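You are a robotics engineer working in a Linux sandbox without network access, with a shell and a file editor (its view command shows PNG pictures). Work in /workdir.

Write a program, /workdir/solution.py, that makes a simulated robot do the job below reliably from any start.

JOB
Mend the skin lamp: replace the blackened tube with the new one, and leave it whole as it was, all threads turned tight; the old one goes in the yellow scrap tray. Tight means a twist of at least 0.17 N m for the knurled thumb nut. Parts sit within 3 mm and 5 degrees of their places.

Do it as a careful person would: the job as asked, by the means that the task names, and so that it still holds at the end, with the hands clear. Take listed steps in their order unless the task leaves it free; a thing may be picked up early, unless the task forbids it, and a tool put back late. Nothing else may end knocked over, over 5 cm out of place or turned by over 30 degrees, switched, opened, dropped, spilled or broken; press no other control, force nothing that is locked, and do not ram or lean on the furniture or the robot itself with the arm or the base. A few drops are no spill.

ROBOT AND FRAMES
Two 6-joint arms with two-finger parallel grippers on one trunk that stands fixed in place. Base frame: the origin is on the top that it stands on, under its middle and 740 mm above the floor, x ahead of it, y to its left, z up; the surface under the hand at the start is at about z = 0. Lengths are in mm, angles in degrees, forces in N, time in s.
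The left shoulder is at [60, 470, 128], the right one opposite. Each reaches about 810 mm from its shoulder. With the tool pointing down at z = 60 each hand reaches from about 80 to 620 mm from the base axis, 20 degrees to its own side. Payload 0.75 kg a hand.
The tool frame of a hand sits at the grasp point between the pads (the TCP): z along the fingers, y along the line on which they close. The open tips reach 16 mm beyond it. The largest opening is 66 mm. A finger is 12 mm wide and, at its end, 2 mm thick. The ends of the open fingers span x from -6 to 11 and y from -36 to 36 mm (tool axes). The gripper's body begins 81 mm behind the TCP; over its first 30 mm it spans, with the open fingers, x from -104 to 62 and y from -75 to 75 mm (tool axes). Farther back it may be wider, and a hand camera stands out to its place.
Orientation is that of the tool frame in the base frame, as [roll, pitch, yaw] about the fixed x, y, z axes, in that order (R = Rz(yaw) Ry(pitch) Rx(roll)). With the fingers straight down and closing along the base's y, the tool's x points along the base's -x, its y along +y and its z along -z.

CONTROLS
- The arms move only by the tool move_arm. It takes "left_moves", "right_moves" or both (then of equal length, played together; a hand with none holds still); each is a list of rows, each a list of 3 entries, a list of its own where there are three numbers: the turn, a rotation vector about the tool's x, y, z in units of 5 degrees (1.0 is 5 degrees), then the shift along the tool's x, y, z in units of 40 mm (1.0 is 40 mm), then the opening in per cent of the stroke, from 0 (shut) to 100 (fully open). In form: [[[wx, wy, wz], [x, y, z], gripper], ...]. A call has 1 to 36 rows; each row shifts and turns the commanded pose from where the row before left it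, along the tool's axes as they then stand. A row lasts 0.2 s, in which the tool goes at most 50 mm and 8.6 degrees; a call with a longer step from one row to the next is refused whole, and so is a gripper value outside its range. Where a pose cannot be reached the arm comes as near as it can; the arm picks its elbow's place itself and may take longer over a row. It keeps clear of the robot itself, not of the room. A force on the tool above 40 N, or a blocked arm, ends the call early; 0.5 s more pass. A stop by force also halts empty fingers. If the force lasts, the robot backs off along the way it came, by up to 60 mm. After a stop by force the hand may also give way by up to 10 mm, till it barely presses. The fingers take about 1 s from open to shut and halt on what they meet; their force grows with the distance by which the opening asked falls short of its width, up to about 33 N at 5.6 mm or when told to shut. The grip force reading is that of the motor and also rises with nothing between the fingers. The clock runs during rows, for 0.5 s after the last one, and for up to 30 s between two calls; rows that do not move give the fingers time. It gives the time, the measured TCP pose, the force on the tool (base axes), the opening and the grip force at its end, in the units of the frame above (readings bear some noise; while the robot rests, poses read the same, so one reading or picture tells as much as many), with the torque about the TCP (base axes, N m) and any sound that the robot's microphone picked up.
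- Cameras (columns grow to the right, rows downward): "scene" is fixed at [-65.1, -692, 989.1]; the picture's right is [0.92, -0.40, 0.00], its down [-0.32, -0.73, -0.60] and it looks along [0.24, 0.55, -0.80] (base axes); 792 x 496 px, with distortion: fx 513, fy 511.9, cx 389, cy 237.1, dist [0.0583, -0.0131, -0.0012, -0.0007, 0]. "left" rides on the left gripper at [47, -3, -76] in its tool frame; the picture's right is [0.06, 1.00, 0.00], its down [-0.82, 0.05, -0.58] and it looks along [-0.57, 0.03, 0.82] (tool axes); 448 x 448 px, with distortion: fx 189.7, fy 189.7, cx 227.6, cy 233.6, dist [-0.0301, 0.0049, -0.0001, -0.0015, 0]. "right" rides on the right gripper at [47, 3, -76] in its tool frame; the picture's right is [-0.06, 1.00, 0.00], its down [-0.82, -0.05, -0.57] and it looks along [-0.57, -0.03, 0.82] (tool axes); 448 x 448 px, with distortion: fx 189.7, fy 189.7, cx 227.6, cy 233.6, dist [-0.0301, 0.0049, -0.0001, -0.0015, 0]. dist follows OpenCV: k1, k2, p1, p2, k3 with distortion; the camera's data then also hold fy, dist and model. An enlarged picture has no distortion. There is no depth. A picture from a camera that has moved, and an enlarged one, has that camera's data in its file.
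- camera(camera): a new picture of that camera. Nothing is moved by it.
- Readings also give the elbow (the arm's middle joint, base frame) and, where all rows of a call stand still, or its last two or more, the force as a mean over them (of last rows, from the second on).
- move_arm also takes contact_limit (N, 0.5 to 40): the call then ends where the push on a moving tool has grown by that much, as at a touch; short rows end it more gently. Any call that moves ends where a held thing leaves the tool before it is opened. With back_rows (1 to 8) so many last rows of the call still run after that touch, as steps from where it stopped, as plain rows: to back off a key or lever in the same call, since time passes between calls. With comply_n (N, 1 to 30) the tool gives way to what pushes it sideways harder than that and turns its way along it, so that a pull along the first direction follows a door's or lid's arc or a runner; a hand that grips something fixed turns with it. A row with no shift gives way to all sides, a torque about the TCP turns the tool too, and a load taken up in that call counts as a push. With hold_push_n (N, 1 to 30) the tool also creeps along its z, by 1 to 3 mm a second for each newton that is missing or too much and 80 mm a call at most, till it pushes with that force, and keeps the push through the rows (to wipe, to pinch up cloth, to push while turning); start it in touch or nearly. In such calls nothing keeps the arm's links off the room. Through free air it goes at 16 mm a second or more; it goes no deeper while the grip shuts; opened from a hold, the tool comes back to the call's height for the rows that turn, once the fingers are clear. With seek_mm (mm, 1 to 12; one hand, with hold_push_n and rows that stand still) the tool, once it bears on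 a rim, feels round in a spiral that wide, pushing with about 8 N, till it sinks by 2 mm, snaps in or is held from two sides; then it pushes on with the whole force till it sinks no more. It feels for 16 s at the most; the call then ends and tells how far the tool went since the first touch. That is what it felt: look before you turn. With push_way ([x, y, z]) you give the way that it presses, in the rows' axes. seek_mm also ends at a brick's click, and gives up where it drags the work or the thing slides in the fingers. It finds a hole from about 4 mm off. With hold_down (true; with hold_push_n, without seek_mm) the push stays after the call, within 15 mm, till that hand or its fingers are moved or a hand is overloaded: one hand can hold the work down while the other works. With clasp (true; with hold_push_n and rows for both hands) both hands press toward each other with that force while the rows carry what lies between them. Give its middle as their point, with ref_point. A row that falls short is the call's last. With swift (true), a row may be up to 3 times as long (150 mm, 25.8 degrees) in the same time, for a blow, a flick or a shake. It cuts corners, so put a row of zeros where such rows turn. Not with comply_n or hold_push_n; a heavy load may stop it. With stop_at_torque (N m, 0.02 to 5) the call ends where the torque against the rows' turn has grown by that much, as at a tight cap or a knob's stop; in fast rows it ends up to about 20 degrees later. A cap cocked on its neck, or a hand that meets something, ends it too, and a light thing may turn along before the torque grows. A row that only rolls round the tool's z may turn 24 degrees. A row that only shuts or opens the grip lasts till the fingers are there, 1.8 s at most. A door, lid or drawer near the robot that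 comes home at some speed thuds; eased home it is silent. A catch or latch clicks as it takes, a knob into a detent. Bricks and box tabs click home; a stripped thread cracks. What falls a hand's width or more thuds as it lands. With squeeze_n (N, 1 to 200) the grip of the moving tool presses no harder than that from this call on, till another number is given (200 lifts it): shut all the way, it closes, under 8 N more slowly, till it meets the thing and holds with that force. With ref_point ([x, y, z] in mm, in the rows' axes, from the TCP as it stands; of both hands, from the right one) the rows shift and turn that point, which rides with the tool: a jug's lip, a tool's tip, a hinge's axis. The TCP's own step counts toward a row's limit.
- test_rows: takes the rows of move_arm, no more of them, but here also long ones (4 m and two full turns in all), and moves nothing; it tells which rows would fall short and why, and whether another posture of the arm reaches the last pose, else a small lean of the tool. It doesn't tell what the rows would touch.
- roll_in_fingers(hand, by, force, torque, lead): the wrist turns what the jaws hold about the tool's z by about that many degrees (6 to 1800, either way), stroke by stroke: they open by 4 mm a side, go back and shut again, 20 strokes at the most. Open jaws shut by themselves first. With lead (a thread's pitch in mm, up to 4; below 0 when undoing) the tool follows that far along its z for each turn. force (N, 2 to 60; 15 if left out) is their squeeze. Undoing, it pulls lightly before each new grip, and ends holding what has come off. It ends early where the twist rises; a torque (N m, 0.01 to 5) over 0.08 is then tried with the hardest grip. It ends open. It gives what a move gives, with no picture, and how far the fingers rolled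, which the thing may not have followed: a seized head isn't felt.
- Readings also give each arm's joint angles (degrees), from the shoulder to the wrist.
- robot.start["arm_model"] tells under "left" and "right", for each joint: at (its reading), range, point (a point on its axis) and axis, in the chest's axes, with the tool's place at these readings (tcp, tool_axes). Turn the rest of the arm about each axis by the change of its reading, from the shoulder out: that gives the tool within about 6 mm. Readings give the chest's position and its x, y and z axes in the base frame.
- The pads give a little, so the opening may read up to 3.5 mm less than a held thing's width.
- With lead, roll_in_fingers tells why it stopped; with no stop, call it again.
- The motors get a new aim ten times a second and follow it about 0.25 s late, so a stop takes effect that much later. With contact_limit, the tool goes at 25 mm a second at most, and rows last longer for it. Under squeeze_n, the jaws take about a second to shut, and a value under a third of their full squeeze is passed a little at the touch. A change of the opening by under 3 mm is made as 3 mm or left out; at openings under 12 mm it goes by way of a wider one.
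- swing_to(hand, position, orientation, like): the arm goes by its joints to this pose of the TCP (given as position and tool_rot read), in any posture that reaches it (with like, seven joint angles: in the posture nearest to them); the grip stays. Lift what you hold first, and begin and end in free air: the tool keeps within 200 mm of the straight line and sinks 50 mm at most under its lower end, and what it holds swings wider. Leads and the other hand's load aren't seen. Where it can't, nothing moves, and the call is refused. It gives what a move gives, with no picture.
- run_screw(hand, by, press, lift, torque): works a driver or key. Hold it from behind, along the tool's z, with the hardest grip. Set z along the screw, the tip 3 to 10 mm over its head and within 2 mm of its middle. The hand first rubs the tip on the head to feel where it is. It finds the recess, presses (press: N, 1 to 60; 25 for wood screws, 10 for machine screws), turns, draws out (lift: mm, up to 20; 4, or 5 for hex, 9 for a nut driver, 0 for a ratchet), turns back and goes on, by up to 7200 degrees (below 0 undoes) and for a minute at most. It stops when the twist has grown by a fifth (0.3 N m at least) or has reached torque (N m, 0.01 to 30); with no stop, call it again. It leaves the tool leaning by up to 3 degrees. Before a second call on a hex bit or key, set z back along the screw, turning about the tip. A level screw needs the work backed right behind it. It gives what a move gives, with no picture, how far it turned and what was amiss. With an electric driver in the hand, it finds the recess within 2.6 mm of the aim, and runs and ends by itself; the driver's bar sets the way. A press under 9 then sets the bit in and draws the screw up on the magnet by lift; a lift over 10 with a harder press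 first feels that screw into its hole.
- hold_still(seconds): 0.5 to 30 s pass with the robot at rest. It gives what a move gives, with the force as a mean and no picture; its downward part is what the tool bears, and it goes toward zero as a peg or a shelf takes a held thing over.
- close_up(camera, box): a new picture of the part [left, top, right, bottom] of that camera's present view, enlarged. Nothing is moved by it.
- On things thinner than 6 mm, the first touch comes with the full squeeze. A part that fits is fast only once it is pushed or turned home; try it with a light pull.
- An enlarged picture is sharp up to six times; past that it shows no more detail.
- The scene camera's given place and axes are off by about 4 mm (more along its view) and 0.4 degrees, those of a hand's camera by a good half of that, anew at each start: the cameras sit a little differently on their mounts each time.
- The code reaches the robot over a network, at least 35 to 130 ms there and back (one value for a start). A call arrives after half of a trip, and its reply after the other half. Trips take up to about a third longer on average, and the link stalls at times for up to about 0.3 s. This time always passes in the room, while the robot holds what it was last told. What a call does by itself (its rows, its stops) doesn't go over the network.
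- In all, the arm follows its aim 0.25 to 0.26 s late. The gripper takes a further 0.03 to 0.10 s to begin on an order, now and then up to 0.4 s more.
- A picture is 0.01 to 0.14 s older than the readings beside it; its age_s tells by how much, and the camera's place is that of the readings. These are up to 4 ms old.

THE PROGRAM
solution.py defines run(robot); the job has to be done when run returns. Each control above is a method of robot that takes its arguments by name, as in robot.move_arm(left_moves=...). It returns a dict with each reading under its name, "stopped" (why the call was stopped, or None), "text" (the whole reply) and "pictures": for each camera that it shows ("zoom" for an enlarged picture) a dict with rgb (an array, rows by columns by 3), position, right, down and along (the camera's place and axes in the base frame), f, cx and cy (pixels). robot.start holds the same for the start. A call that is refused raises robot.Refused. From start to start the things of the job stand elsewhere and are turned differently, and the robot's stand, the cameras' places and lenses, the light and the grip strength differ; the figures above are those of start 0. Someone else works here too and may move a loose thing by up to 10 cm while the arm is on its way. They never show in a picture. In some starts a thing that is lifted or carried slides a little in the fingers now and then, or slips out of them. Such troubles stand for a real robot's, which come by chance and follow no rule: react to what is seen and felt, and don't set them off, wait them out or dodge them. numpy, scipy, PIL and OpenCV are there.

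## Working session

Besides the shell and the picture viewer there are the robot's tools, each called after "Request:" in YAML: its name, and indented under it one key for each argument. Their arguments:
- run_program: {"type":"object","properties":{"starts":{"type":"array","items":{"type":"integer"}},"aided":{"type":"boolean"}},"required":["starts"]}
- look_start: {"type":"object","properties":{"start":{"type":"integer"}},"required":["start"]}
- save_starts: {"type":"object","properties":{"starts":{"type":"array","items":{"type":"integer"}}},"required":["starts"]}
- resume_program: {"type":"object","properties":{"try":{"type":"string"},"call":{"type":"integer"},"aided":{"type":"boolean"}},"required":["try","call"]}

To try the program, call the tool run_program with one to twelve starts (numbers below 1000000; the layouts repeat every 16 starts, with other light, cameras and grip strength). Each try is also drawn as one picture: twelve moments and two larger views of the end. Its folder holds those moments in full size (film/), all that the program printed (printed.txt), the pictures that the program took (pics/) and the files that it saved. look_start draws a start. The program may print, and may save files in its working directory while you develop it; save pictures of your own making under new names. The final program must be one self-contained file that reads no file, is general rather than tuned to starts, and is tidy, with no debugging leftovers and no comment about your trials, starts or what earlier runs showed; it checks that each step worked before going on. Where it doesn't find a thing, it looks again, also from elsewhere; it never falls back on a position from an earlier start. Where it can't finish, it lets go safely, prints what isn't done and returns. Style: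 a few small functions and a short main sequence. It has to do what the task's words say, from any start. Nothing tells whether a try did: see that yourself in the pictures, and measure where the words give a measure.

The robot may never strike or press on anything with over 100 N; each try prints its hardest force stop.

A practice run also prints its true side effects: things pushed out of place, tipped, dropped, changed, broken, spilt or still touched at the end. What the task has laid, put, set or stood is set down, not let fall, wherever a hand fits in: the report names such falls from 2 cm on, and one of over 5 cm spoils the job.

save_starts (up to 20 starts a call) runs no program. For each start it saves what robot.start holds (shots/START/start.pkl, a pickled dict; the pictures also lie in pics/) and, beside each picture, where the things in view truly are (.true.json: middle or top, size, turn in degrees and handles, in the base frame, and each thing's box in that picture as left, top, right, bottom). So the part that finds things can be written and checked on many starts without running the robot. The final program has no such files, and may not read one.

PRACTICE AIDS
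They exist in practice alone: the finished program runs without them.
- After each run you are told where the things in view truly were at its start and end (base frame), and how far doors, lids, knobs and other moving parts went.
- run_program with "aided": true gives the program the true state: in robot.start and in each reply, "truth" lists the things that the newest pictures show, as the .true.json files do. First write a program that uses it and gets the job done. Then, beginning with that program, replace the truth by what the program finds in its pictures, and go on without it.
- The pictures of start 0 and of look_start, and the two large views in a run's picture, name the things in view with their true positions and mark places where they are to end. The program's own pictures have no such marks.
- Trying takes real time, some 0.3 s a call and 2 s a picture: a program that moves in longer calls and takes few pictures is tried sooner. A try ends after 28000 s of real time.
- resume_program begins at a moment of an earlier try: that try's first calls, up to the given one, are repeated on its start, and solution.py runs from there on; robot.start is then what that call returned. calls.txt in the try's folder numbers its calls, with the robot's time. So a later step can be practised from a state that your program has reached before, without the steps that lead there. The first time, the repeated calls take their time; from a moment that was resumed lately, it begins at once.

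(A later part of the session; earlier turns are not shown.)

```bash
cd /workdir && cat src/c_job.py && cat mk.sh && cat dev/tail.py
```

```text
# ---------------------------------------------------------------- the job

STUDS, SEATS = (87, -87), (50, -50)  # along and across the lamp
NUT_WIDTH, NUT_HEIGHT, TUBE_WIDTH, HOOD_WIDTH = 24, 16, 16, 48
PAD = 3  # the middle of the fingertips, along the tool's x
STROKE, THREAD = 270, 2170  # degrees
FIRM_TWIST, LEAST_TWIST = .36, .28  # N m as read, with the wrist's friction in them
COVER_CARRY, TRIES = 135, 6


def free_spot(hand, wishes, half_size):
    """The middle of a bare patch of table, as near as can be to one of the wishes."""
    cell = 3
    for wish in wishes:
        view, points = hand.look_down(wish), plane(wish, 70, cell, 0)
        pixels, away = view.pixels(points), norm(points[..., :2] - wish[:2], axis=2)
        light, warm = (gaussian_filter(sample(view.maps[name], pixels), 1) for name in ('light', 'warm'))
        bare = (sample(view.blind, pixels) == 0) & (np.hypot(*np.gradient(light)) < .06)
        bare &= abs(warm - np.median(warm[away < 120])) < .05
        patch = np.ones(2 * np.array(half_size) // cell + 1, np.uint8)
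        free = (cv2.erode(bare.astype(np.uint8), patch, borderValue=0) > 0) & (norm(points[..., :2] - hand.foot, axis=2) > 220)
        if free.any():
            return frame(rot(0, 0, 90), points[free][away[free].argmin()])
    raise Trouble('there is no bare patch of table')


def turn_toward(thing, heading):
    """Of the two like ends of a thing, take the one nearer to the heading as its front."""
    if abs(wrap(bearing(thing.pose[:3, 0]) - heading)) > 90:
        thing.pose = thing.pose @ frame(rot(0, 0, 180))


def open_spot(hand):
    return free_spot(hand, hand.foot + [(240, -270), (360, -250), (330, -100), (80, -270)], (100, 125))


def is_upside_down(hand, nut):
    """Set the fingertips on the nut's head and feel for a boss between them."""
    goal = hand.line_up(nut, down(0, (PAD, 0, 26)), 18, .8)
    hand.jaws(19)
    hand.lower(goal)
    hand.jaws(0)
    width = hand.read('width')
    hand.release()
    if width > 18:
        raise Trouble('the fingertips missed the top of the nut')
    return width > 8


def tip_over(hand, nut, heading, spot):
    """Carry the nut to the open spot or, once it is there, give it a quarter turn by leaning the hand."""
    is_there = norm(gap(nut.pose, spot)[:2]) < 60
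    turn = 0 if is_there else 90 * round((heading - bearing(nut.pose[:3, 0])) / 90)
    before, after = (down(turn, 9 * Z, lean * is_there) @ shift(-PAD, 0, -10) for lean in (-32, 50))
    hand.reach(hand.line_up(nut, before, 46, 1.5), NUT_WIDTH + 14, 3)
    hand.take(nut, NUT_HEIGHT if turn % 180 else NUT_WIDTH)
    hand.set_down(spot @ frame(rot(0, 0, -70 - turn)) @ after @ hand.held, 50 if is_there else 95)


class Job:
    """The steps; each of them can be begun anew after a trouble."""

    def __init__(self, robot):
        readings = dict(robot.start)
        self.hands = self.left, self.right = Hand(robot, 'left', readings), Hand(robot, 'right', readings)
        self.troubles = Trouble, robot.Refused
        self.lamp = Thing('lamp', cover_edges, 60, .45)
        self.cover = Thing('cover', cover_edges, 60, .45, -22)
        self.tray = Thing('tray', tray_edges, 50, .6)
        self.new_tube = Thing('new tube', tube_edges, 50, .65, 10)
        self.old_tube = Thing('old tube', old_tube_edges, 50, .65, 10)
        self.nuts = {stud: Nut() for stud in STUDS}
        self.lamp.is_level = self.tray.is_level = True
        self.on_stud, self.tries = set(STUDS), 0
        self.seat = self.spot = None

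    def attempt(self, step, *args):
        for self.tries in range(TRIES):
            try:
                step(*args)
                return True
            except self.troubles as trouble:
                print(f'{step.__name__}: {trouble}')
            for hand in self.hands:
                with suppress(*self.troubles):
                    hand.back_off()
        return False

    def clear_hands(self):
        for hand in self.hands:
            if hand.load:
                hand.set_down(hand.load.pose, COVER_CARRY)
            hand.stand_back()

    def survey(self):
        hand, lamp = self.right, self.lamp
        for each in self.hands:
            each.stand_back()
            each.calibrate()
        hand.line_up(lamp, down(0, (-8 * self.tries, 0, 130)), 0, 10)
        view = hand.sight(lamp)
        ends = [[(along, seat + side, 34) for along in (-52, -46, -40) for side in (-4, 0, 4)] for seat in SEATS]
        light = sample(view.maps['light'], view.pixels(apply(lamp.pose, ends))).mean(1)
        if np.ptp(light) < .25:
            raise Trouble('neither tube looks blackened')
        self.seat = SEATS[light.argmin()]

    # Nuts

    def facing(self, stud):
        """The heading on the lamp at which the camera sees the cover from above the stud."""
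        return self.right.wrist(self.lamp.pose @ down(0, (stud, 0, 0))) - 155 if stud > 0 else 0

    def straddle_nut(self, stud, ahead=0, height=66):
        """See that the nut is on its stud and bring the fingers down beside it; tells its height over the cover."""
        hand, lamp, nut = self.right, self.lamp, self.nuts[stud]
        goal = hand.line_up(lamp, down(self.facing(stud), (stud + ahead, 0, height)), 24)
        nut.pose = lamp.pose @ shift(stud, 0, 48)
        seen = nut.locate(hand.view(), nut.pose, 3)
        if seen is None or norm(gap(seen, nut.pose)[:2]) > 5:
            self.on_stud.discard(stud)
            nut.is_lost = True
            raise Trouble("the nut isn't on its stud")
        hand.reach(goal, NUT_WIDTH + 10)
        return seen[2, 3] - 45

    def stroke(self, angle, **options):
        """Take a new grip on the nut and turn it, above 0 to tighten; tells how far it went."""
        hand, start = self.right, -np.sign(angle) * STROKE / 2
        hand.ease()
        hand.jaws(NUT_WIDTH + 10)
        hand.roll(start - hand.read('joint angles')[6], np.clip(hand.pose[2, 3] - 66, -1.8, 1.8))
        hand.grip(NUT_WIDTH)
        hand.roll(angle, angle / 360, **options)
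        return hand.read('joint angles')[6] - start

    def undo_nut(self, stud):
        hand, lamp, nut = self.right, self.lamp, self.nuts[stud]
        self.straddle_nut(stud)
        self.stroke(-30, step=5, hold_push_n=10)
        for _ in range(THREAD // STROKE + 1):
            self.stroke(-STROKE)
        nut.pose, nut.is_lost = frame(lamp.pose, apply(hand.pose, (0, 0, 16))), False
        hand.jaws(NUT_WIDTH + 10)
        hand.face(nut.pose @ down(self.facing(stud)))
        hand.take(nut, NUT_WIDTH)
        gripped = hand.pose
        hand.rise(25, step=4)
        hand.sight(lamp)
        if (hand.pose @ hand.held)[2, 3] < 55:
            hand.lower(gripped)
            hand.release()
            raise Trouble('the nut is still on its thread')
        self.on_stud.discard(stud)

    def find_nut(self, stud):
        """Look for a lost nut on the cover and on the table; gives it as it stands or lies."""
        hand, lamp = self.right, self.lamp
        twin = apply(lamp.pose, -stud * X) if -stud in self.on_stud else self.nuts[-stud].pose[:3, 3]
        for place in hand.lookouts(self.nuts[stud]):
            view = hand.look_down(place, [135, 30, 315, 210])
            view.hide(corners((-55, -55, 0), (55, 55, 60)))  # the trunk's foot
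            for height, half_size in ((45, (62, 62)), (0, (100, 76))):
                view.hide(apply(lamp.pose, corners((*half_size, 45), (*np.negative(half_size), height))))
                for shape in (Nut(), LyingNut()):
                    shape.twins = [twin]
                    pose = shape.locate(view, frame(rot(0, 0, 90), (*place, height)), 170)
                    if pose is not None and (height == 0 or (abs(inv(lamp.pose) @ pose)[:2, 3] < (100, 76)).all()):
                        self.nuts[stud].pose = pose
                        hand.note(shape, pose)
                        return shape
        raise Trouble("the nut can't be found")

    def nut_heading(self, nut):
        """The heading at which the fingers close along the lamp's nearest side, with the camera in the open."""
        along, across, _ = apply(inv(self.lamp.pose), nut.pose[:3, 3])
        return 90 if (abs(along) > abs(across) + 24) != (self.tries == 3) else 165 * (across < -120)

    def stand_up_nut(self, stud):
        hand, nut = self.right, self.nuts[stud]
        spot = open_spot(hand)
        for _ in range(7):
            found = self.find_nut(stud)
            heading = self.nut_heading(found)
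            if isinstance(found, Nut):
                found.pose = frame(rot(0, 0, heading), found.pose[:3, 3])
                if not is_upside_down(hand, found):
                    return hand.note(nut, found.pose)
            tip_over(hand, found, heading, spot)
            nut.pose = spot
        raise Trouble("the nut doesn't come to stand on its boss")

    def pick_nut(self, stud):
        hand, nut = self.right, self.nuts[stud]
        if hand.load:
            hand.set_down(hand.load.pose)
        if nut.is_lost:
            self.stand_up_nut(stud)
        nut.pose = frame(rot(0, 0, self.nut_heading(nut)), nut.pose[:3, 3])
        hand.reach(hand.line_up(nut, down(0, (0, 0, 17)), 27, .8), NUT_WIDTH + 10, 12)
        hand.take(nut, NUT_WIDTH)

    def take_off_nut(self, stud):
        hand, nut = self.right, self.nuts[stud]
        if hand.load is not nut:
            wishes = apply(self.lamp.pose, [(1.75 * stud, -55, 0), (stud, -130, 0)])
            self.spot = free_spot(hand, wishes, (36, 36))
            self.undo_nut(stud) if stud in self.on_stud else self.pick_nut(stud)
        hand.set_down(self.spot, 82)
        hand.sight(nut)

    def put_on_nut(self, stud):
        """Try light touches round the aim till the nut drops over the stud; rubbing would tilt it."""
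        hand = self.right
        self.pick_nut(stud)
        for x, y, _ in np.r_[np.zeros((2, 3)), ring(1, 0, 7)[0]]:
            goal = hand.line_up(self.lamp, frame(rot(0, 0, self.facing(stud)), (stud + x, y, 51)), 8, .6, 95)
            if hand.lower(goal) < 2.5:
                hand.release()
                return self.on_stud.add(stud)
            hand.rise(15, step=5)
        raise Trouble("the nut doesn't go onto its stud")

    def run_down_nut(self, stud):
        if stud not in self.on_stud:
            self.put_on_nut(stud)
        self.straddle_nut(stud)
        to_go = THREAD - 80 - self.stroke(STROKE, step=16, stop_at_torque=.15, hold_push_n=5)
        for _ in range(THREAD // STROKE + 2):
            if to_go > 15:
                to_go -= self.stroke(min(to_go, STROKE), step=16, stop_at_torque=.15)
        self.right.release()

    def tighten_nut(self, stud):
        hand, twists = self.right, []
        if self.straddle_nut(stud, PAD, 68) > 3.5:
            hand.release()
            self.take_off_nut(stud)
            self.run_down_nut(stud)
            raise Trouble("the nut hadn't taken its thread")
        hand.face(self.lamp.pose @ down(0, (stud, 0, 0)))
        hand.grip(NUT_WIDTH)
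        while len(twists) < 36 and sum(twist > .2 for twist in twists) < 10 and sum(twists[-2:]) < 2 * FIRM_TWIST:
            hand.roll(4, ref_point=[PAD, 0, 0])
            twists.append(hand.read('moment')[2])
        hand.release()
        if sum(twists[-2:]) < 2 * FIRM_TWIST and np.mean(twists[-6:]) < LEAST_TWIST:
            raise Trouble("the nut isn't tight yet")

    # Cover

    def pick_cover(self):
        hand = self.right
        hand.reach(hand.line_up(self.cover, down(0, (PAD, 0, 65)), 25, height=COVER_CARRY), OPEN)
        hand.take(self.cover, HOOD_WIDTH)
        hand.rise(60, step=4)

    def take_off_cover(self):
        hand = self.right
        if not hand.load:
            self.spot = open_spot(hand)
            if self.cover.pose is None:
                hand.note(self.cover, self.lamp.pose)
            self.pick_cover()
        hand.set_down(self.spot @ shift(0, 0, -22), COVER_CARRY)
        hand.sight(self.cover)
        self.lamp.model = body_edges

    def put_on_cover(self):
        hand, lamp = self.right, self.lamp
        if hand.load:  # it hides the lamp
            self.take_off_cover()
            hand.find(lamp)
        self.pick_cover()
        lens = Thing('lens', lens_edges, 40, .3, slack=(8, 8, 1, .05, .05, 3))
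        hand.note(lens, lamp.pose)
        goal = hand.line_up(lens, np.eye(4), 26, .6, COVER_CARRY)
        if hand.lower(goal) > 3:
            hand.push(10)
        if hand.pose[2, 3] - goal[2, 3] > 3:
            hand.push(10, seek_mm=4)
        if hand.pose[2, 3] - goal[2, 3] > 3:
            raise Trouble("the cover doesn't go over the studs")
        hand.release()
        hand.sight(self.cover)
        if abs(self.cover.pose[2, 3] - lens.pose[2, 3]) > 4:
            raise Trouble("the cover doesn't sit on the lamp")
        lamp.model, lamp.pose = cover_edges, level(self.cover.pose, 0)

    # Tubes

    def find_tube(self, hand, tube):
        tube.twins = [apply(self.lamp.pose, (0, -self.seat, 30))]
        hand.find(tube)

    def pick_tube(self, hand, tube):
        """Take up a loose tube near its middle, where no packing lies beside it."""
        turn_toward(tube, hand.azimuth(tube.pose) / 2)
        hand.line_up(tube, down(0), 80, 5)
        view = hand.sight(tube)
        places, wish = np.arange(-32, 33, 4), (0, 0, 24, -24)[self.tries % 4]
        prints = [[(along + x, y, -4) for x in (-10, -5, 0, 5, 10) for y in (-22, -15, 15, 22)] for along in places]
        cardboard = (sample(view.maps['warm'], view.pixels(apply(tube.pose, prints))) > .15).mean(1)
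        along = places[(cardboard + .003 * abs(places - wish)).argmin()]
        hand.reach(hand.line_up(tube, down(0, (along + PAD, 0, 8)), 35), TUBE_WIDTH + 14, 3)
        hand.take(tube, TUBE_WIDTH)
        hand.rise(40, step=5)

    def pull_out_tube(self):
        """The right hand holds the lamp down while the left one pulls."""
        left, right, lamp = self.left, self.right, self.lamp
        if 'pop' in left.heard:
            return
        left.find(self.tray)
        grip = down(180, (40, self.seat, 30), 16) @ shift(-PAD, 0, -8)
        left.line_up(lamp, shift(70, 0, 90) @ grip, 0, 10)
        prop = down(-165, (-78, .42 * self.seat, 14), -7) @ shift(-PAD, 0, -16)
        right.reach(right.line_up(lamp, prop, 50, 1.5, 130), 0, 12)
        left.reach(left.line_up(lamp, grip, 30), TUBE_WIDTH + 14)
        for force in (10, 18, 22):
            right.push(force)
        left.note(self.old_tube, lamp.pose @ shift(0, self.seat, 30))
        left.take(self.old_tube, TUBE_WIDTH)
        gripped = left.pose
        for _ in range(20):
            left.rise(4, step=3)
            if 'pop' in left.heard:
                return
        left.lower(gripped)
        left.release()
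        raise Trouble("the old tube doesn't come out")

    def is_scrapped(self):
        return (abs(inv(self.tray.pose) @ self.old_tube.pose)[:3, 3] < (35, 45, 22)).all()

    def scrap_tube(self):
        hand, tube = self.left, self.old_tube
        self.right.back_off()
        if not hand.load:
            self.right.stand_back()
            self.find_tube(hand, tube)
            if self.is_scrapped():
                return
            self.pick_tube(hand, tube)
        hand.rise(30)
        end = 0 if abs(hand.wrist(self.tray.pose @ inv(hand.held))) < 90 else 180
        goal = hand.line_up(self.tray, frame(rot(0, 0, end), 12 * Z), 45, 2)
        if hand.lower(goal) > 12:
            raise Trouble("the old tube doesn't reach the tray's floor")
        hand.release()
        hand.sight(tube)
        if not self.is_scrapped():
            raise Trouble("the old tube doesn't lie in the tray")

    def put_in_tube(self):
        hand = self.right
        if not hand.load:
            self.find_tube(hand, self.new_tube)
            self.pick_tube(hand, self.new_tube)
        goal = hand.line_up(self.lamp, shift(0, self.seat, 30), 22, .7)
        hand.heard = ''
        if hand.lower(goal) < 4:
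            for force in (12, 18, 24, 30):
                if 'snap' not in hand.heard:
                    hand.push(force)
        if 'snap' not in hand.heard:
            raise Trouble("the new tube doesn't snap in")
        hand.release()

    def sight_lamp(self):
        self.right.line_up(self.lamp, down(0, (PAD, 0, 100)), 0, 5)


def plan(job):
    return [(job.survey,), *[(job.take_off_nut, stud) for stud in STUDS], (job.take_off_cover,),
            (job.pull_out_tube,), (job.scrap_tube,), (job.clear_hands,), (job.put_in_tube,), (job.sight_lamp,),
            (job.put_on_cover,), *[(step, stud) for stud in STUDS for step in (job.run_down_nut, job.tighten_nut)]]


def run(robot):
    job = Job(robot)
    steps = plan(job)
    while steps and job.attempt(*steps[0]):
        del steps[0]
    job.attempt(job.clear_hands)
    print('Not done: ' + ', '.join(step.__name__ for step, *_ in steps) if steps else 'The lamp is mended.')
#!/bin/bash
cd /workdir; cat src/a_vision.py src/b_hand.py src/c_job.py > dev/sol.py
if [ "$1" = final ]; then cp dev/sol.py solution.py; else cat dev/sol.py dev/tail.py $1 > solution.py; fi
python -c "import solution" && wc -l dev/sol.py; rm -rf __pycache__


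# ================= development wrapper =================
import re, time, pickle, traceback, sys
np.set_printoptions(precision=2, suppress=True, linewidth=220)
LOG, OUT, VIEWS = [], [], []
def say(*a): OUT.append(' '.join(str(x) for x in a))
class Logged:
    def __init__(s, r): s.r = r; s.start = r.start; s.Refused = r.Refused; LOG.append(('start', {}, r.start))
    def __getattr__(s, n):
        f = getattr(s.r, n)
        def g(**k):
            o = f(**k); LOG.append((n, k, o))
            if n == 'move_arm':
                sd = 'left' if 'left_moves' in k else 'right'; fr = sys._getframe(2); names = []
                while fr and len(names) < 3:
                    if fr.f_code.co_name != 'wrapped': names.append(fr.f_code.co_name)
                    fr = fr.f_back
                extra = [l for l in o['text'].split('\n') if not l.startswith(('left_', 'right_', 'chest', 'clock', 'stop')) and 'allow a turn' not in l]
                say(f'  #{len(LOG)-1}', o['clock'], sd[0], '<'.join(names), o[sd + '_position'], 'J', o[sd + '_joint angles'][6], 'F', o[sd + '_contact_force'], 'Mz', o[sd + '_moment'][2], 'w', o[sd + '_width'], {a: b for a, b in k.items() if 'moves' not in a} or '', re.sub(r'stopped in (row \d+) .*?: (.{30}).*', r'\1 \2', o['stopped'] or ''), extra or '')
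            return o
        return g
KEY = {'lamp': 'body', 'lens': 'body', 'old tube': 'blackened', 'lying nut': 'nut'}
def truths(name):
    t = LOG[-1][2].get('truth') or []
    return [(o['centre'], o['yaw'], o.get('tilt')) for o in t if KEY.get(name, name) in o['name'] and 'centre' in o]
def trace(owner, name, after=None):
    f = getattr(owner, name)
    def wrapped(*a, **k):
        if not after: say(f'== {name}', [x for x in a[1:] if isinstance(x, (int, float))], f'#{len(LOG)-1}')
        r = f(*a, **k)
        if after: after(r, *a, **k)
        return r
    wrapped.__name__, wrapped.__doc__ = f.__name__, f.__doc__
    setattr(owner, name, wrapped)
FITS = []
def _keep(f):
    def fits(*a): FITS[:] = f(*a); return list(FITS)
    return fits
for _c in (Thing, Nut, LyingNut): _c.fits = _keep(_c.fits)
def p6(T): return np.r_[T[:3, 3], np.degrees(T[2, :2]), bearing(T[:3, 0])].round(1).tolist()
def located(r, thing, view, guess, radius, *a):
    F = sorted(FITS, key=lambda f: -f.count); VIEWS.append((len(LOG) - 1, thing.name, getattr(thing.model, '__name__', ''), view.pose, guess, r, np.packbits(view.blind)))
    say(f'  @{len(LOG)-1}', thing.name, radius, None if r is None else p6(r), [(int(f.count), round(float(f.share), 2)) for f in F if f is F[0] or norm(gap(f.pose, F[0].pose)) > 3][:2], truths(thing.name))
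trace(Thing, 'locate', located)
trace(Hand, 'lower', lambda r, h, *a, **k: say('  short', round(r, 1), gap(h.pose, a[0])))
trace(Hand, 'line_up', lambda r, h, t, o, hover, *a, **k: say('  lined', t.name, gap(h.pose, shift(0, 0, hover) @ r), 'tilt', h.tilt, 'sag', round(h.sag, 1), 'held', p6(h.held)))
for _n, _f in list(vars(Job).items()):
    if callable(_f) and not _n.startswith('_') and _n not in ('facing', 'stroke', 'attempt'): trace(Job, _n)
_init = Trouble.__init__
def _trouble(s, *a): _init(s, *a); say('!! TROUBLE', a, f'#{len(LOG)-1}')
Trouble.__init__ = _trouble
STATES = []
_attempt = Job.attempt
def _snap(job):
    def th(t): return {k: (v.__name__ if k == 'model' else v) for k, v in vars(t).items()}
    things = dict(lamp=job.lamp, cover=job.cover, tray=job.tray, new_tube=job.new_tube, old_tube=job.old_tube, a=job.nuts[87], b=job.nuts[-87])
    return things, dict(things={k: th(t) for k, t in things.items()}, job={k: getattr(job, k) for k in ('on_stud', 'seat', 'spot')},
        hands=[{k: ([n for n, t in things.items() if t is h.load] if k == 'load' else getattr(h, k)) for k in ('tilt', 'sag', 'opening', 'eye', 'load', 'held', 'heard')} for h in job.hands])
def attempt(job, step, *a):
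    STATES.append((len(LOG) - 1, step.__name__, a, pickle.dumps(_snap(job)[1]))); return _attempt(job, step, *a)
Job.attempt = attempt
def restore(robot, folder, call):
    now = robot.start; robot.start = dict(pickle.load(open(f'/workdir/runs/{folder}/log.pkl', 'rb'))[0][2])
    job = Job(robot); job.left.readings.update([r for n, k, r in pickle.load(open(f'/workdir/runs/{folder}/log.pkl', 'rb'))[:call + 1] if 'right_position' in r][-1])
    c, name, a, st = [s for s in pickle.load(open(f'/workdir/runs/{folder}/states.pkl', 'rb')) if s[0] <= call][-1]; st = pickle.loads(st); things = _snap(job)[0]
    for k, t in things.items(): t.pose, t.is_lost = st['things'][k]['pose'], st['things'][k]['is_lost']
    job.lamp.model = globals()[st['things']['lamp']['model']]; vars(job).update(st['job'])
    for h, d in zip(job.hands, st['hands']): vars(h).update(d); h.load = things[d['load'][0]] if d['load'] else None
    steps = plan(job); i = [(s[0].__name__, s[1:]) for s in steps].index((name, a))
    return job, steps[i:]
_run = run
def run(robot):
    t = time.time()
    try: _run(Logged(robot))
    except Exception as e: say(traceback.format_exc()); print('EXC', repr(e)[:150], [f.name for f in traceback.extract_tb(e.__traceback__) if f.name not in ('wrapped', 'run')])
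    finally:
        print('calls', len(LOG) - 1, 'real', round(time.time() - t))
        pickle.dump(STATES, open('states.pkl', 'wb')); pickle.dump(LOG, open('log.pkl', 'wb')); pickle.dump(VIEWS, open('views.pkl', 'wb')); open('trace.txt', 'w').write('\n'.join(OUT) + '\n')

_scrap = Job.scrap_tube
def scrap_tube(job):
    _scrap(job)
    with suppress(Trouble): job.old_tube.locate(job.left.look_down(job.tray.pose[:2, 3]), frame(rot(0, 0, 90), (250, 100, 10)), 300, 90)
Job.scrap_tube = scrap_tube
```

```bash
cd /workdir && cat src/a_vision.py; ls runs | tail -12; cat dev/tv.sh dev/tr.sh
```

```text
"""Mend the skin lamp: nuts off, cover off, change the blackened tube, cover on, nuts tight.

Things are found by fitting models of their edges to the pictures. The hands lie some way
off their readings, so each one is lined up by its own camera just above its goal.
Poses are 4 x 4 matrices, in mm and degrees. The lamp's frame lies on the table under the
middle of the cover, with x along the tubes; the cover shares it while it is in place.
"""
from collections import namedtuple
from contextlib import suppress
from functools import lru_cache
from itertools import product

import cv2
import numpy as np
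from numpy.linalg import inv, norm
from scipy.ndimage import gaussian_filter
from scipy.spatial.transform import Rotation

X, Y, Z = np.eye(3)


# ---------------------------------------------------------------- geometry

def rot(*vector):
    return Rotation.from_rotvec(vector, degrees=True).as_matrix()


def rotvec(R):
    return Rotation.from_matrix(R[:3, :3]).as_rotvec(degrees=True)


def frame(R, place=(0, 0, 0)):
    T = np.eye(4)
    T[:3, :3], T[:3, 3] = R[:3, :3], place
    return T


def shift(*way):
    return frame(np.eye(3), way)


def apply(T, points):
    return np.asarray(points, float) @ T[:3, :3].T + T[:3, 3]


def unit(v):
    return v / (norm(v, axis=-1, keepdims=True) + 1e-12)


def wrap(angle, period=360):
    return (angle + period / 2) % period - period / 2


def bearing(v):
    return np.degrees(np.arctan2(v[1], v[0]))


def gap(A, B):
    """The shift and the turn that take pose B to pose A."""
    return np.r_[A[:3, 3] - B[:3, 3], rotvec(A @ inv(B))]


def nudge(T, change):
    return frame(rot(*change[3:]) @ T[:3, :3], T[:3, 3] + change[:3])


def level(T, height):
    return frame(rot(0, 0, bearing(T[:3, 0])), (T[0, 3], T[1, 3], height))


def down(heading, place=(0, 0, 0), lean=0):
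    """A tool pose with the fingers down, the camera facing the heading, the wrist leaning back."""
    return frame(rot(0, 0, heading) @ np.diag([-1., 1, -1]) @ rot(0, -lean, 0), place)


def corners(low, high):
    return np.array(list(product(*zip(low, high))), float)


# ---------------------------------------------------------------- edge models
# A model gives the edges that show from an eye. Across an edge the named map of the picture,
# times gain, falls from inside to outside; on mirroring metal it may go either way.

Edges = namedtuple('Edges', 'points along outward map gain either', defaults=[False])


def outline(boxes, step=3):
    """Points and normals on the straight sides of boxes (x, y, half x, half y, corner)."""
    rows = []
    for (x, y, hx, hy, corner), side in product(boxes, (1, -1)):
        xs, ys = (np.linspace(corner - h, h - corner, int(2 * (h - corner) / step) + 2) for h in (hx, hy))
        rows += [(x + t, y + side * hy, 0, side) for t in xs] + [(x + side * hx, y + t, side, 0) for t in ys]
    return np.array(rows, float)


def silhouette(shape, bottom, top, eye, behind=()):
    """The edges of an upright prism, but for those hidden behind the given blocks."""
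    outward = np.c_[shape[:, 2:], np.zeros(len(shape))]
    facing = ((eye[:2] - shape[:, :2]) * shape[:, 2:]).sum(1) > 0
    points = np.c_[shape[:, :2], np.where(facing, bottom, top)]
    for block in behind:
        cuts = (np.array(block)[:, None] - points) / (eye - points + 1e-9)
        free = np.maximum(cuts.min(0).max(1), 0) >= cuts.max(0).min(1)
        points, outward = points[free], outward[free]
    return points, np.cross(outward, Z), outward


def ring(radius, height, count):
    outward = np.array([rot(0, 0, 360 * i / count) @ X for i in range(count)])
    return radius * outward + height * Z, np.cross(outward, Z), outward


RIM, INNER_RIM = outline([(0, 0, 100, 76, 10)]), outline([(0, 0, 97, 73, 10)])
HOOD, LENS, TRAY = outline([(0, 0, 50, 24, 7)]), outline([(0, 0, 47, 21, 2)], 2), outline([(0, 0, 95, 45, 10)])
WINDOWS = outline([(x, y, 19.5, 12.75, 2) for x in (-43, 0, 43) for y in (-50, 50)]) * [1, 1, -1, -1]
CRADLES = outline([(x, y, 10.6, 12, 1.5) for x in (-69, 69) for y in (-50, 50)], 1.5)


def cover_edges(eye):
    hood = [((-51, -25, 45.1), (51, 25, 66))]
    return [Edges(*silhouette(RIM, 22, 45, eye, hood), 'purple', 1),
            Edges(*silhouette(WINDOWS, 42, 45, eye, hood), 'purple', 1),
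            Edges(*silhouette(HOOD, 45, 65, eye), 'purple', -1)]


def lens_edges(eye):
    return [Edges(*silhouette(LENS, 14, 14, eye), 'light', -2.5)]


def body_edges(eye):
    tubes = [((-74, y - 8, 22), (74, y + 8, 35.9)) for y in (-50, 50)]
    closed_sides = CRADLES[CRADLES[:, 0] * CRADLES[:, 2] >= 0]
    return lens_edges(eye) + [Edges(*silhouette(closed_sides, 14, 36.5, eye, tubes), 'light', -1),
                              Edges(*silhouette(RIM, 22, 22, eye), 'light', 3),
                              Edges(*silhouette(INNER_RIM, 22, 22, eye), 'light', -3)]


def tray_edges(eye):
    return [Edges(*silhouette(TRAY, 2, 28, eye), 'warm', 3)]


def nut_edges(eye):
    return [Edges(*ring(radius, 16, 40), 'light', 4, True) for radius in (3.35, 11.95)]


def tube_edges(eye):
    """The sides of the glass and its borders with the caps; the tube lies along x."""
    toward, rim = unit(eye * [0, 1, 1]), np.arccos(8 / max(norm(eye[1:]), 9))
    angles = rim * np.r_[np.repeat([1, -1], 40), np.tile(np.linspace(-.7, .7, 12), 2)]
    sides, ends = np.split(np.outer(np.cos(angles), toward) + np.outer(np.sin(angles), np.cross(X, toward)), [80])
    axis, axial = np.outer(np.tile(np.linspace(-57, 57, 40), 2), X), np.outer(np.repeat([1, -1], 12), X)
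    return [Edges(axis + 8 * sides, np.tile(X, (80, 1)), sides, 'light', 4),
            Edges(59 * axial + 8 * ends, np.cross(X, ends), axial, 'light', 4)]


def old_tube_edges(eye):
    sides, ends = tube_edges(eye)
    return [sides._replace(either=True), ends._replace(gain=-4)]


def finger_edges(opening):
    heel, toe, outer = np.array([(-2.1, 0, 16), (7.9, 0, 16), (7.9, 1.43, 16)])
    lines = ((heel, (-14.28, 4, -40), 20, (-1, -1, 0)), (toe, heel - toe, 10, (0, -1, 1)),
             (outer, (6.06, 12.6, -30), 20, (1, 0, 0)))
    rows = [np.array([start + np.array(run) * (i + 1) / (count + 1) + opening / 2 * Y, run, out]) * [1, side, 1]
            for side in (1, -1) for start, run, count, out in lines for i in range(count)]
    points, along, outward = np.array(rows).transpose(1, 0, 2)
    return [Edges(points, unit(along), outward, 'light', -1.5)]


# ---------------------------------------------------------------- vision

class View:
    """A picture, its colour maps, the camera's pose and the pixels that aren't to be used."""

    def __init__(self, picture):
        self.rgb = cv2.GaussianBlur(picture['rgb'].astype(np.float32), (0, 0), .7)
        axes = np.array([picture['right'], picture['down'], picture['along']]).T
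        self.pose = frame(Rotation.from_matrix(axes).as_matrix(), picture['position'])
        self.focus = np.array([picture['f'], picture.get('fy', picture['f'])])
        self.centre = np.array([picture['cx'], picture['cy']]) - .5
        self.distortion = picture.get('dist', [0] * 5)
        r, g, b = cv2.split(self.rgb)
        warm = (g - b) / (g + b + 12)
        self.maps = dict(light=np.log((r + g + b) / 3 + 15), warm=warm, purple=np.clip(-10 * warm - .5, 0, 1))
        self.blind = np.ones(r.shape, np.uint8)
        self.blind[4:-4, 4:-4] = 0

    def pixels(self, points):
        x, y, z = np.moveaxis(apply(inv(self.pose), points), -1, 0)
        x, y = x / np.maximum(z, 1), y / np.maximum(z, 1)
        k1, k2, p1, p2, _ = self.distortion
        r = np.minimum(x * x + y * y, 4)
        bend = 1 + k1 * r + k2 * r * r + 2 * np.clip(p1 * y + p2 * x, -.01, .01)
        return np.stack([x * bend + p2 * r, y * bend + p1 * r], -1) * self.focus + self.centre

    def hide(self, points):
        cv2.fillConvexPoly(self.blind, cv2.convexHull(np.clip(self.pixels(points), -9999, 9999).astype(np.int32)), 1)


def sample(image, pixels):
    grid = np.clip(pixels, -9999, 9999).astype(np.float32).reshape(len(pixels), -1, 2)
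    values = cv2.remap(image, grid[..., 0], grid[..., 1], cv2.INTER_LINEAR, borderMode=cv2.BORDER_REPLICATE)
    return values.reshape(pixels.shape[:-1] + image.shape[2:])


def plane(middle, cells, cell, height):
    x, y = np.mgrid[-cells:cells + 1, -cells:cells + 1] * cell
    return np.dstack([middle[0] + x, middle[1] + y, np.full(x.shape, height)])


def match_edges(view, pose, edges, reach):
    """For each model point: the nearby edge's pixel and normal, if it is found, if it is in view."""
    at, ahead, out = (view.pixels(apply(pose, edges.points + .1 * d)) for d in (0, edges.along, edges.outward))
    normal = unit((ahead - at)[:, ::-1] * [1, -1])
    normal *= np.sign(((out - at) * normal).sum(1))[:, None]
    shown = sample(view.blind, at) == 0
    offsets = np.arange(-reach - 2, reach + 2.1, .5)
    line = edges.gain * sample(view.maps[edges.map], at[:, None] + normal[:, None] * offsets[:, None])
    fall, offsets = (line[:, :-8] + line[:, 2:-6] - line[:, 6:-2] - line[:, 8:]) / 2, offsets[4:-4]
    fall, each = abs(fall) if edges.either else fall, np.arange(len(at))
    best = (fall * (1 - .5 * (offsets / reach) ** 2)).argmax(1)
    at, found = at + normal * offsets[best, None], shown & (fall[each, best] > .4)
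    # The steepest change of colour gives the edge to a fraction of a pixel.
    offsets = np.arange(-3.5, 3.6, .5)
    colour = sample(view.rgb, at[:, None] + normal[:, None] * offsets[:, None])
    slope = ((colour[:, 3:] - colour[:, :-3]) * unit(colour[:, -3] - colour[:, 2])[:, None]).sum(2)
    peak = slope[:, 1:-1].argmax(1) + 1
    a, b, c = (slope[each, peak + i] for i in (-1, 0, 1))
    at = at + normal * (offsets[peak] + .75 + .5 * np.clip((a - c) / (2 * (a - 2 * b + c) - 1e-6), -1, 1))[:, None]
    return at, normal, found & (b >= a) & (b >= c) & (sample(view.blind, at) == 0), shown


Fit = namedtuple('Fit', 'pose count share')


def fit(view, model, guess, slack):
    """Pull a model onto the picture; slack tells how far off each of the guess's six values may be."""
    pose, stiffness = guess, 1 / np.square(slack, dtype=float)
    for reach in (12, 6, 3, 2, 2):
        groups = [edges for edges in model(apply(inv(pose), view.pose[:3, 3])) if len(edges.points)]
        at, normal, found, shown = map(np.concatenate, zip(*[match_edges(view, pose, e, reach) for e in groups]))
        points, at, normal = np.concatenate([e.points for e in groups])[found], at[found], normal[found]
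        for scale in np.maximum(reach / np.arange(1, 6), .5):
            placed = apply(pose, points)
            pixels = view.pixels(placed)
            miss = ((at - pixels) * normal).sum(1)
            slope = np.stack([((view.pixels(placed + .01 * d) - pixels) * normal).sum(1) / .01 for d in (X, Y, Z)], 1)
            slope = np.c_[slope, np.radians(np.cross(placed - pose[:3, 3], slope))]
            weighted = slope.T * .5 / (scale + miss ** 2 / scale) ** 2
            pose = nudge(pose, np.linalg.solve(weighted @ slope + np.diag(stiffness),
                                               weighted @ miss - stiffness * gap(pose, guess)))
    count = (abs(miss) < .8).sum()
    return Fit(pose, count, count / max(shown.sum(), 1))


def search(view, model, guess, radius, turns, cell, count=4):
    """The poses, shifted and turned on the table from the guess, that lie best on edges."""
    cell = max(cell, .7 * norm(guess[:3, 3] - view.pose[:3, 3]) / view.focus[0])
    size = max(norm(edges.points, axis=1).max() for edges in model(1000 * Z))
    span, margin = int(radius / cell), int(size / cell) + 2

    @lru_cache(None)
    def field(name, gain, either, height):
        pixels = view.pixels(plane(guess[:3, 3], span + margin, cell, height))
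        flat = cv2.GaussianBlur(-3 * gain * sample(view.maps[name], pixels), (0, 0), .6)
        fall = np.gradient(flat, axis=0) + 1j * np.gradient(flat, axis=1)
        usable = cv2.dilate(sample(view.blind, pixels), None) == 0
        return ((usable * fall / np.hypot(abs(fall), .6)) ** (1 + either)).astype(np.complex64)

    poses, scores = [nudge(guess, np.r_[0, 0, 0, 0, 0, turn]) for turn in turns], []
    for pose in poses:
        groups, score = model(apply(inv(pose), view.pose[:3, 3])), 0
        skip = 1 + sum(len(edges.points) for edges in groups) // 200 * 2
        for edges in groups:
            for point, out in zip(edges.points[::skip] @ pose[:3, :3].T, edges.outward[::skip] @ pose[:3, :3].T):
                i, j = margin + np.round(point[:2] / cell).astype(int)
                near = field(*edges[3:], pose[2, 3] + 4 * round(point[2] / 4))[i:i + 2 * span + 1, j:j + 2 * span + 1]
                score = score + (near * complex(out[0], -out[1]) ** (1 + edges.either)).real
        scores.append(score)
    scores, found, apart = np.array(scores), [], 1 + margin // 6
    for _ in range(count):
        turn, i, j = np.unravel_index(scores.argmax(), scores.shape)
        found.append(shift((i - span) * cell, (j - span) * cell, 0) @ poses[turn])
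        scores[:, max(i - apart, 0):i + apart + 1, max(j - apart, 0):j + apart + 1] = -np.inf
    return found


def stripes(view, points):
    """How much each point of a half-millimetre grid looks like a knurl's short stripes, and their bearing."""
    pixels = view.pixels(points)
    light = gaussian_filter(sample(view.maps['light'], pixels), 1)
    fall = np.gradient(light, axis=0) + 1j * np.gradient(light, axis=1)
    fall *= (cv2.dilate(sample(view.blind, pixels), np.ones((9, 9))) == 0) / np.hypot(abs(fall), .03)
    balance = 1 - abs(gaussian_filter(fall, 7)) / (gaussian_filter(abs(fall), 7) + 1e-6)
    grain = gaussian_filter(fall ** 2, 7) * balance
    angle = np.angle(-grain) / 2
    cells, beyond = np.indices(grain.shape).T, 34 * np.dstack([np.sin(angle), np.cos(angle)])
    score = abs(grain) - np.maximum(sample(abs(grain), cells + beyond), sample(abs(grain), cells - beyond))
    return score - gaussian_filter(abs(sample(view.maps['warm'], pixels)), 7), np.degrees(angle)
024_start44
024_start45
024_start46
024_start47
025_start33
025_start36
025_start37
025_start38
025_start39
025_start40
025_start41
025_start43
#!/bin/bash
# tv.sh run from to [width]
awk -v a=$2 -v b=$3 '{ if (match($0,/[#@][0-9]+/)) n=substr($0,RSTART+1,RLENGTH-1)+0; if (n>=a && n<=b) print }' /workdir/runs/$1/trace.txt | grep -vE "go<settle|roll<jaws<(line_up|stroke|reach|release)|roll<stroke|rise<ease|nut_heading" | sed -E "s/\.0([],)])/\1/g; s/\{'contact_limit': ([0-9]+)\}/L\1/; s/the force on the tool changed/T/; s/ Mz [-0-9.]+//; s/^  (#[0-9]+) [0-9.]+/\1/; s/held \[0, 0, 0, 0, 0, 0\]//; s/tilt \[[^]]*\]//; s/, /,/g; s/  +/ /g; /travel|rise/s/ J .* w / w /" | cut -c1-${4:-150}
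#!/bin/bash
# context before each trouble: tr.sh run pattern lines width
grep -vE "go<settle|roll<jaws<(line_up|stroke|reach)|rise<ease|nut_heading" /workdir/runs/$1/trace.txt | grep -B${3:-3} -E "^!! .*$2" | sed -E "s/\.0([],)])/\1/g; s/\{'contact_limit': ([0-9]+)\}/L\1/; s/the force on the tool changed/T/; s/ Mz [-0-9.]+//; s/, /,/g; s/  +/ /g; s/tilt.*held/held/" | cut -c1-${4:-150}
```

```bash
cd /workdir && grep -h "old tube 300" runs/025*/trace.txt | cut -c1-200; grep -n "TROUBLE" runs/025_start43/trace.txt runs/025_start36/trace.txt runs/025_start39/trace.txt | cut -c1-200
```

```text
  @220 old tube 300 None [(60, 0.58), (58, 0.56)] [([259.0, 161.0, 12.0], -88.0, 56)]
  @227 old tube 300 None [(53, 0.51), (53, 0.51)] [([252.0, 160.0, 12.0], -90.0, 31)]
  @228 old tube 300 None [(67, 0.64), (63, 0.61)] [([256.0, 157.0, 12.0], -91.0, 21)]
  @227 old tube 300 None [(49, 0.47), (49, 0.47)] [([255.0, 161.0, 12.0], -88.0, 12)]
  @225 old tube 300 [215.2, -137.9, 16.2, 2.3, 0.0, 93.7] [(81, 0.78), (51, 0.49)] [([254.0, 161.0, 12.0], -89.0, 18)]
  @228 old tube 300 None [(56, 0.54), (53, 0.51)] [([257.0, 161.0, 12.0], -89.0, 28)]
  @301 old tube 300 None [(57, 0.55), (54, 0.52)] [([256.0, 162.0, 12.0], -89.0, 34)]
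runs/025_start43/trace.txt:171:!! TROUBLE ('the nut slipped out of the fingers',) #159
runs/025_start43/trace.txt:243:!! TROUBLE ('the cover slipped out of the fingers',) #216
runs/025_start43/trace.txt:503:!! TROUBLE ("the nut isn't on its stud",) #420
runs/025_start43/trace.txt:521:!! TROUBLE ("the right arm can't get there",) #429
runs/025_start43/trace.txt:558:!! TROUBLE ("the lying nut isn't where it was",) #447
runs/025_start43/trace.txt:583:!! TROUBLE ('stopped in row 7 (right hand): the force on the tool passed its limit at 54 N (the readings are from after the stop); the commanded pose is now the measured
runs/025_start43/trace.txt:592:!! TROUBLE ("the right arm can't get there",) #465
runs/025_start43/trace.txt:631:!! TROUBLE ('the fingers shut to 0.0 mm instead of 16 mm',) #486
runs/025_start36/trace.txt:526:!! TROUBLE ("the nut isn't where it was",) #444
runs/025_start36/trace.txt:561:!! TROUBLE ('the fingers shut to 0.0 mm instead of 16 mm',) #470
runs/025_start39/trace.txt:169:!! TROUBLE ('the cover slipped out of the fingers',) #153
runs/025_start39/trace.txt:485:!! TROUBLE ("the nut isn't where it was",) #408
```

```bash
cd /workdir && dev/tv.sh 025_start36 440 500 170 | head -90
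```

```text
 @444 nut 20 None [] [([130,-45,53],22,0),([235,-225,8],-158,0)]
 @444 nut 60 None [] [([130,-45,53],22,0),([235,-225,8],-158,0)]
!! TROUBLE ("the nut isn't where it was",) #444
#447 r go<rise<release [210.2,-291.7,91.5] w 66.0 
== run_down_nut [-87] #447
== put_on_nut [-87] #447
== pick_nut [-87] #447
== stand_up_nut [-87] #447
#448 r go<travel<look_down [299.4,-740.8,311.9] w 66.0 
== find_nut [-87] #449
#450 r go<travel<look_down [215.2,-288.1,315.3] w 66.0 
 @451 nut 170 None [(29,0.36)] [([130,-45,53],22,0),([235,-225,8],-158,0)]
 @451 lying nut 170 [196,-180.4,45,0,0,88.4] [(0,0.29),(0,0.25)] [([130,-45,53],22,0),([235,-225,8],-158,0)]
#453 r go<travel<line_up [203.5,-175.4,115.5] w 66.0 
 @454 lying nut 20 [176,-175.9,45,0,0,87.7] [(0,0.77),(0,0.13)] [([130,-45,53],22,0),([235,-225,8],-158,0)]
 @456 lying nut 20 [170,-177.4,45,0,0,88.8] [(0,0.7),(0,-0.06)] [([130,-45,53],22,0),([235,-225,8],-158,0)]
 @461 lying nut 20 [168.5,-178.4,45,0,0,87.8] [(0,0.7),(0,0.04)] [([130,-45,53],22,0),([235,-225,8],-158,0)]
 @465 lying nut 20 [178.5,-173.4,45,0,0,88.1] [(0,0.59),(0,0.13)] [([130,-45,53],22,0),([235,-225,8],-158,0)]
 @467 lying nut 20 [180,-173.4,45,0,0,88.2] [(0,0.75),(0,0.16)] [([130,-45,53],22,0),([235,-225,8],-158,0)]
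 lined lying nut [-1.79 -0.34 0.08 -0.3 0.09 -0.06] sag -1.8 
#469 r go<lower<reach [183.4,-173,60.4] J 69.2 F [-1.3,1.3,4.2] w 38.0 L6 
 short -1.8 [ 0.41 0.46 -1.82 0.1 0.28 -0.06]
#470 r roll<jaws<grip [183.2,-173.3,59.9] J 69.2 F [0.7,1.5,3.8] w 0.0 
!! TROUBLE ('the fingers shut to 0.0 mm instead of 16 mm',) #470
#472 r go<rise<release [181.7,-176.7,90.3] w 6.0 
== run_down_nut [-87] #472
== put_on_nut [-87] #472
== pick_nut [-87] #472
== stand_up_nut [-87] #472
#473 r go<travel<look_down [296.8,-743.4,306.9] w 66.0 
#474 r go<travel<look_down [296.7,-743.5,306.9] w 66.0 
== find_nut [-87] #475
#476 r go<travel<look_down [196.5,-181.3,313.3] w 66.0 
 @477 nut 170 None [(27,0.34)] [([130,-45,53],22,0),([235,-225,8],-158,0)]
 @477 lying nut 170 [127,-241.9,45,0,0,0] [(0,0.28),(0,0.19)] [([130,-45,53],22,0),([235,-225,8],-158,0)]
 @477 nut 170 [233.2,-226.2,-0.2,0,-0,90] [(71,0.89)] [([130,-45,53],22,0),([235,-225,8],-158,0)]
#479 r go<travel<line_up [237,-223,103.2] w 66.0 
 @480 nut 20 [235.8,-225.4,-1.2,-0.1,-0,-0] [(54,0.68)] [([130,-45,53],22,0),([235,-225,8],-158,0)]
 @485 nut 20 [236.4,-226,-0.5,-0.2,-0.1,-0] [(49,0.61)] [([130,-45,53],22,0),([235,-225,8],-158,0)]
 @490 nut 20 [236.2,-225.9,0.2,-0.2,-0.2,-0] [(51,0.64)] [([130,-45,53],22,0),([235,-225,8],-158,0)]
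 @495 nut 20 [236.3,-226,-0.3,-0.1,-0.2,-0] [(47,0.59)] [([130,-45,53],22,0),([235,-225,8],-158,0)]
 @498 nut 20 [236.3,-226.2,-0.4,-0.2,-0.3,-0] [(46,0.57)] [([130,-45,53],22,0),([235,-225,8],-158,0)]
 lined nut [-0.37 0.28 -0.75 -0.33 -0.15 0.3 ] sag -1.8 
#499 r roll<jaws<is_upside_down [239.3,-226.2,40.8] J 54.0 F [1.4,2.5,3.3] w 18.6 
#500 r go<lower<is_upside_down [239.7,-225.5,31.5] J 53.9 F [-0.2,0.6,1] w 18.7 L6 row 7 T 
```

```bash
cd /workdir && dev/tv.sh 025_start39 404 425 170 | head -50; echo; dev/tv.sh 025_start43 400 422 170
```

```text
 @404 nut 20 [209,-284.8,-3.3,-0,0,90] [(68,0.85)] [([130,-51,53],41,0),([214,-292,8],-152,0)]
 @408 nut 20 None [] [([130,-51,53],41,0),([236,-226,8],-149,0)]
 @408 nut 60 None [] [([130,-51,53],41,0),([236,-226,8],-149,0)]
!! TROUBLE ("the nut isn't where it was",) #408
#410 r go<rise<release [207.3,-287.2,99] w 65.9 
== run_down_nut [-87] #410
== put_on_nut [-87] #410
== pick_nut [-87] #410
== stand_up_nut [-87] #410
#411 r go<travel<look_down [300.1,-739.6,322.3] w 65.9 
== find_nut [-87] #412
#413 r go<travel<look_down [210.6,-286.6,319.3] w 65.9 
 @414 nut 170 None [(18,0.23)] [([130,-51,53],41,0),([236,-226,8],-149,0)]
 @414 lying nut 170 [228.5,-238.8,45,0,0,41.6] [(0,0.28),(0,0.23)] [([130,-51,53],41,0),([236,-226,8],-149,0)]
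 @414 nut 170 [231,-222.7,-1.6,-0.1,0.1,90] [(80,1)] [([130,-51,53],41,0),([236,-226,8],-149,0)]
#416 r go<travel<line_up [237.1,-219,112.3] w 65.9 
 @417 nut 20 [230.6,-218.8,-1.7,-0,-0.1,-0] [(54,0.68)] [([130,-51,53],41,0),([236,-226,8],-149,0)]
 @419 nut 20 [231.9,-218.9,-3.1,-0.1,-0.1,-0] [(52,0.65)] [([130,-51,53],41,0),([236,-226,8],-149,0)]
 @422 nut 20 [231.9,-218.8,-3.3,-0.1,-0.1,-0] [(49,0.61)] [([130,-51,53],41,0),([236,-226,8],-149,0)]
 lined nut [ 0.45 -0.06 0.14 0.13 -0.15 -0.01] sag 5.5 
#423 r roll<jaws<is_upside_down [235.4,-219.8,45.6] J 50.7 F [1.4,1.8,3.7] w 19.4 
#424 r go<lower<is_upside_down [236.3,-219.5,34.4] J 51.6 F [1.5,0.9,1.9] w 19.8 L6 row 7 T 
#425 r go<lower<is_upside_down [235.7,-220.3,34.3] J 51.3 F [1.3,1.5,0.7] w 19.5 L8 row 4 T 

 @403 nut 10 [130,-65.5,56.4,0.2,-0.1,-75.4] [(62,0.97)] [([124,-54,67],37,3),([239,-332,8],-161,0)]
 @403 lamp 20 [127.1,-151.3,0.2,-0,-0.1,87.3] [(164,0.71),(18,0.08)] [([130,-210,28],-88,0)]
 @408 nut 10 [131.1,-64.4,58.8,0,-0,-75.8] [(62,0.97)] [([125,-54,69],36,3),([239,-332,8],-161,0)]
 @408 lamp 20 [127,-150.6,0.2,0,-0,87.4] [(171,0.74),(46,0.18)] [([130,-210,28],-88,0)]
 lined lamp [ 0.18 -0.72 -0.44 -0.06 0.04 -0.34] sag 2.5 held [-3.1,-0.2,19.3,0.8,0.3,-179.9]
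#409 r go<lower<put_on_nut [129.9,-62.4,75.3] J 155.0 F [-0.1,-1,-0.4] w 22.7 L6 row 5 T 
#410 r go<lower<put_on_nut [129.3,-62.3,75.4] J 154.3 F [-1.8,-4.4,-1.2] w 22.7 L8 row 4 T 
#411 r go<lower<put_on_nut [129.7,-61.3,75.2] J 154.3 F [-1.1,-0.2,-1.3] w 22.7 L10 row 4 T 
 short 2.5 [-0.52 -0.92 2.46 0.09 0.16 0.26]
#413 r go<rise<release [128.8,-65.5,106.2] w 33.8 ['heard: thud,thud']
== straddle_nut [87] #413
 @419 lamp 20 [127.5,-151.1,-0.3,0,-0,87.5] [(295,0.71),(44,0.12)] [([130,-210,28],-88,0)]
 lined lamp [-0.56 -0.62 -2.6 -0.21 -0.43 -0.04] sag 2.2 
 @420 nut 3 None [] [([-120,-223,-728],-65,90),([239,-332,8],-161,0)]
!! TROUBLE ("the nut isn't on its stud",) #420
#422 r go<rise<release [130.8,-67,118.2] w 65.8 
== run_down_nut [87] #422
== put_on_nut [87] #422
== pick_nut [87] #422
== stand_up_nut [87] #422
```

```bash
cd /workdir && cat dev/nutt.py; python dev/nutt.py $(ls runs | grep -E "^02[45]_") 2>&1 | cut -c1-190 | head -60
```

```text
import sys,re; sys.path.insert(0,'/workdir/dev')
import numpy as np
np.set_printoptions(precision=1,suppress=True)
vec=lambda s:np.array([float(x) for x in re.findall(r'-?\d+\.?\d*',s)])
for run in sys.argv[1:]:
    T=open(f'/workdir/runs/{run}/trace.txt').read().split('\n')
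    for k,l in enumerate(T):
        if l.startswith('  short') and 'lower<put_on_nut' in T[k-1]:
            g=vec(l[l.index('['):]); p=vec(re.search(r'\[.*?\]',T[k-1])[0]); lined=[x for x in T[:k] if 'lined' in x][-1]
            h=vec(lined[lined.index('held'):]); l0=vec(re.search(r'\[.*?\]',lined)[0])
            after=vec(re.search(r'\[.*?\]',T[k+1])[0])-p+g[:3] if 'push' in T[k+1] else ''
            print(run[-2:],'A' if p[1]>-130 else 'B','hover',l0[:2],'low',g[:3],'seek',after,'held',h[:2])
41 A hover [0.3 0.1] low [0.7 0.2 5. ] seek [2.1 2.2 1.4] held [1.4 0.1]
41 A hover [-0.1  0.1] low [-0.8 -2.   5.6] seek [-3.2  5.3 -0.7] held [2.5 0.2]
41 B hover [0.4 0.2] low [-0.  -2.2  4.9] seek [-1.3 -2.9 -6.1] held [-1.4 -0.1]
42 A hover [-0.2 -0.3] low [-0.1 -1.7  0.6] seek  held [0.8 0.1]
42 B hover [0.5 0.2] low [ 1.   0.2 -0.6] seek  held [-0.2 -0. ]
43 A hover [ 0.4 -0.2] low [ 0.4 -0.5 -0.4] seek  held [-2.  -0.1]
44 A hover [ 0.1 -0.1] low [ 0.2 -1.1  4.5] seek [ 0.4  1.  -1. ] held [-2.2  0.1]
44 B hover [-0.2  0.5] low [-0.2  0.4 -0.9] seek  held [-0.6 -0.1]
45 A hover [0.3 0.3] low [-0.2 -0.  -0.4] seek  held [ 2. -0.]
45 B hover [ 0. -0.] low [ 0.2  0.4 -0.5] seek  held [-0.2 -0. ]
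46 A hover [ 0.  -0.2] low [-0.1 -0.5  4.6] seek [ 0.6 -1.5 -0.9] held [0.  0.1]
46 B hover [0.2 0.1] low [-0.4  0.2  1.4] seek  held [-0.8 -0.1]
47 A hover [ 0.4 -0.3] low [ 0.7 -1.3  5.1] seek [ 0.4 -8.8 -0.4] held [0.4 0.1]
47 B hover [-0.5 -0.1] low [0.8 0.1 0.8] seek  held [ 0.1 -0. ]
36 A hover [-0.2 -0.4] low [ 0.6 -1.1 -1.4] seek  held [-2.5 -0.2]
36 B hover [0.3 0.1] low [ 0.7  0.  -0.7] seek  held [-2.  0.]
38 A hover [0.1 0.4] low [ 0.1 -1.1  3. ] seek  held [-0.9 -0. ]
38 A hover [-0.1  0.3] low [-0.7  0.4  1. ] seek  held [0.7 0.1]
38 B hover [-0.5  0.1] low [-0.6 -0.2 -0.5] seek  held [-0.5 -0. ]
39 A hover [-0.4 -0.1] low [ 0.9 -0.  -0.2] seek  held [-1.2 -0. ]
39 B hover [-0.2  0. ] low [ 0.1  0.6 -0.5] seek  held [0.1 0.1]
40 A hover [0.2 0.1] low [ 0.2 -1.6 -1.1] seek  held [-1.8 -0. ]
40 B hover [ 0.  -0.5] low [-0.1 -0.1 -0.5] seek  held [ 0.1 -0.1]
41 A hover [ 0.4 -0.3] low [ 0.8  0.4 -0.6] seek  held [-0.3  0. ]
41 B hover [-0.2 -0.2] low [ 1.1 -0.3 -0.7] seek  held [ 0.3 -0.1]
43 A hover [ 0.2 -0.7] low [-0.5 -0.9  2.5] seek  held [-3.1 -0.2]
```

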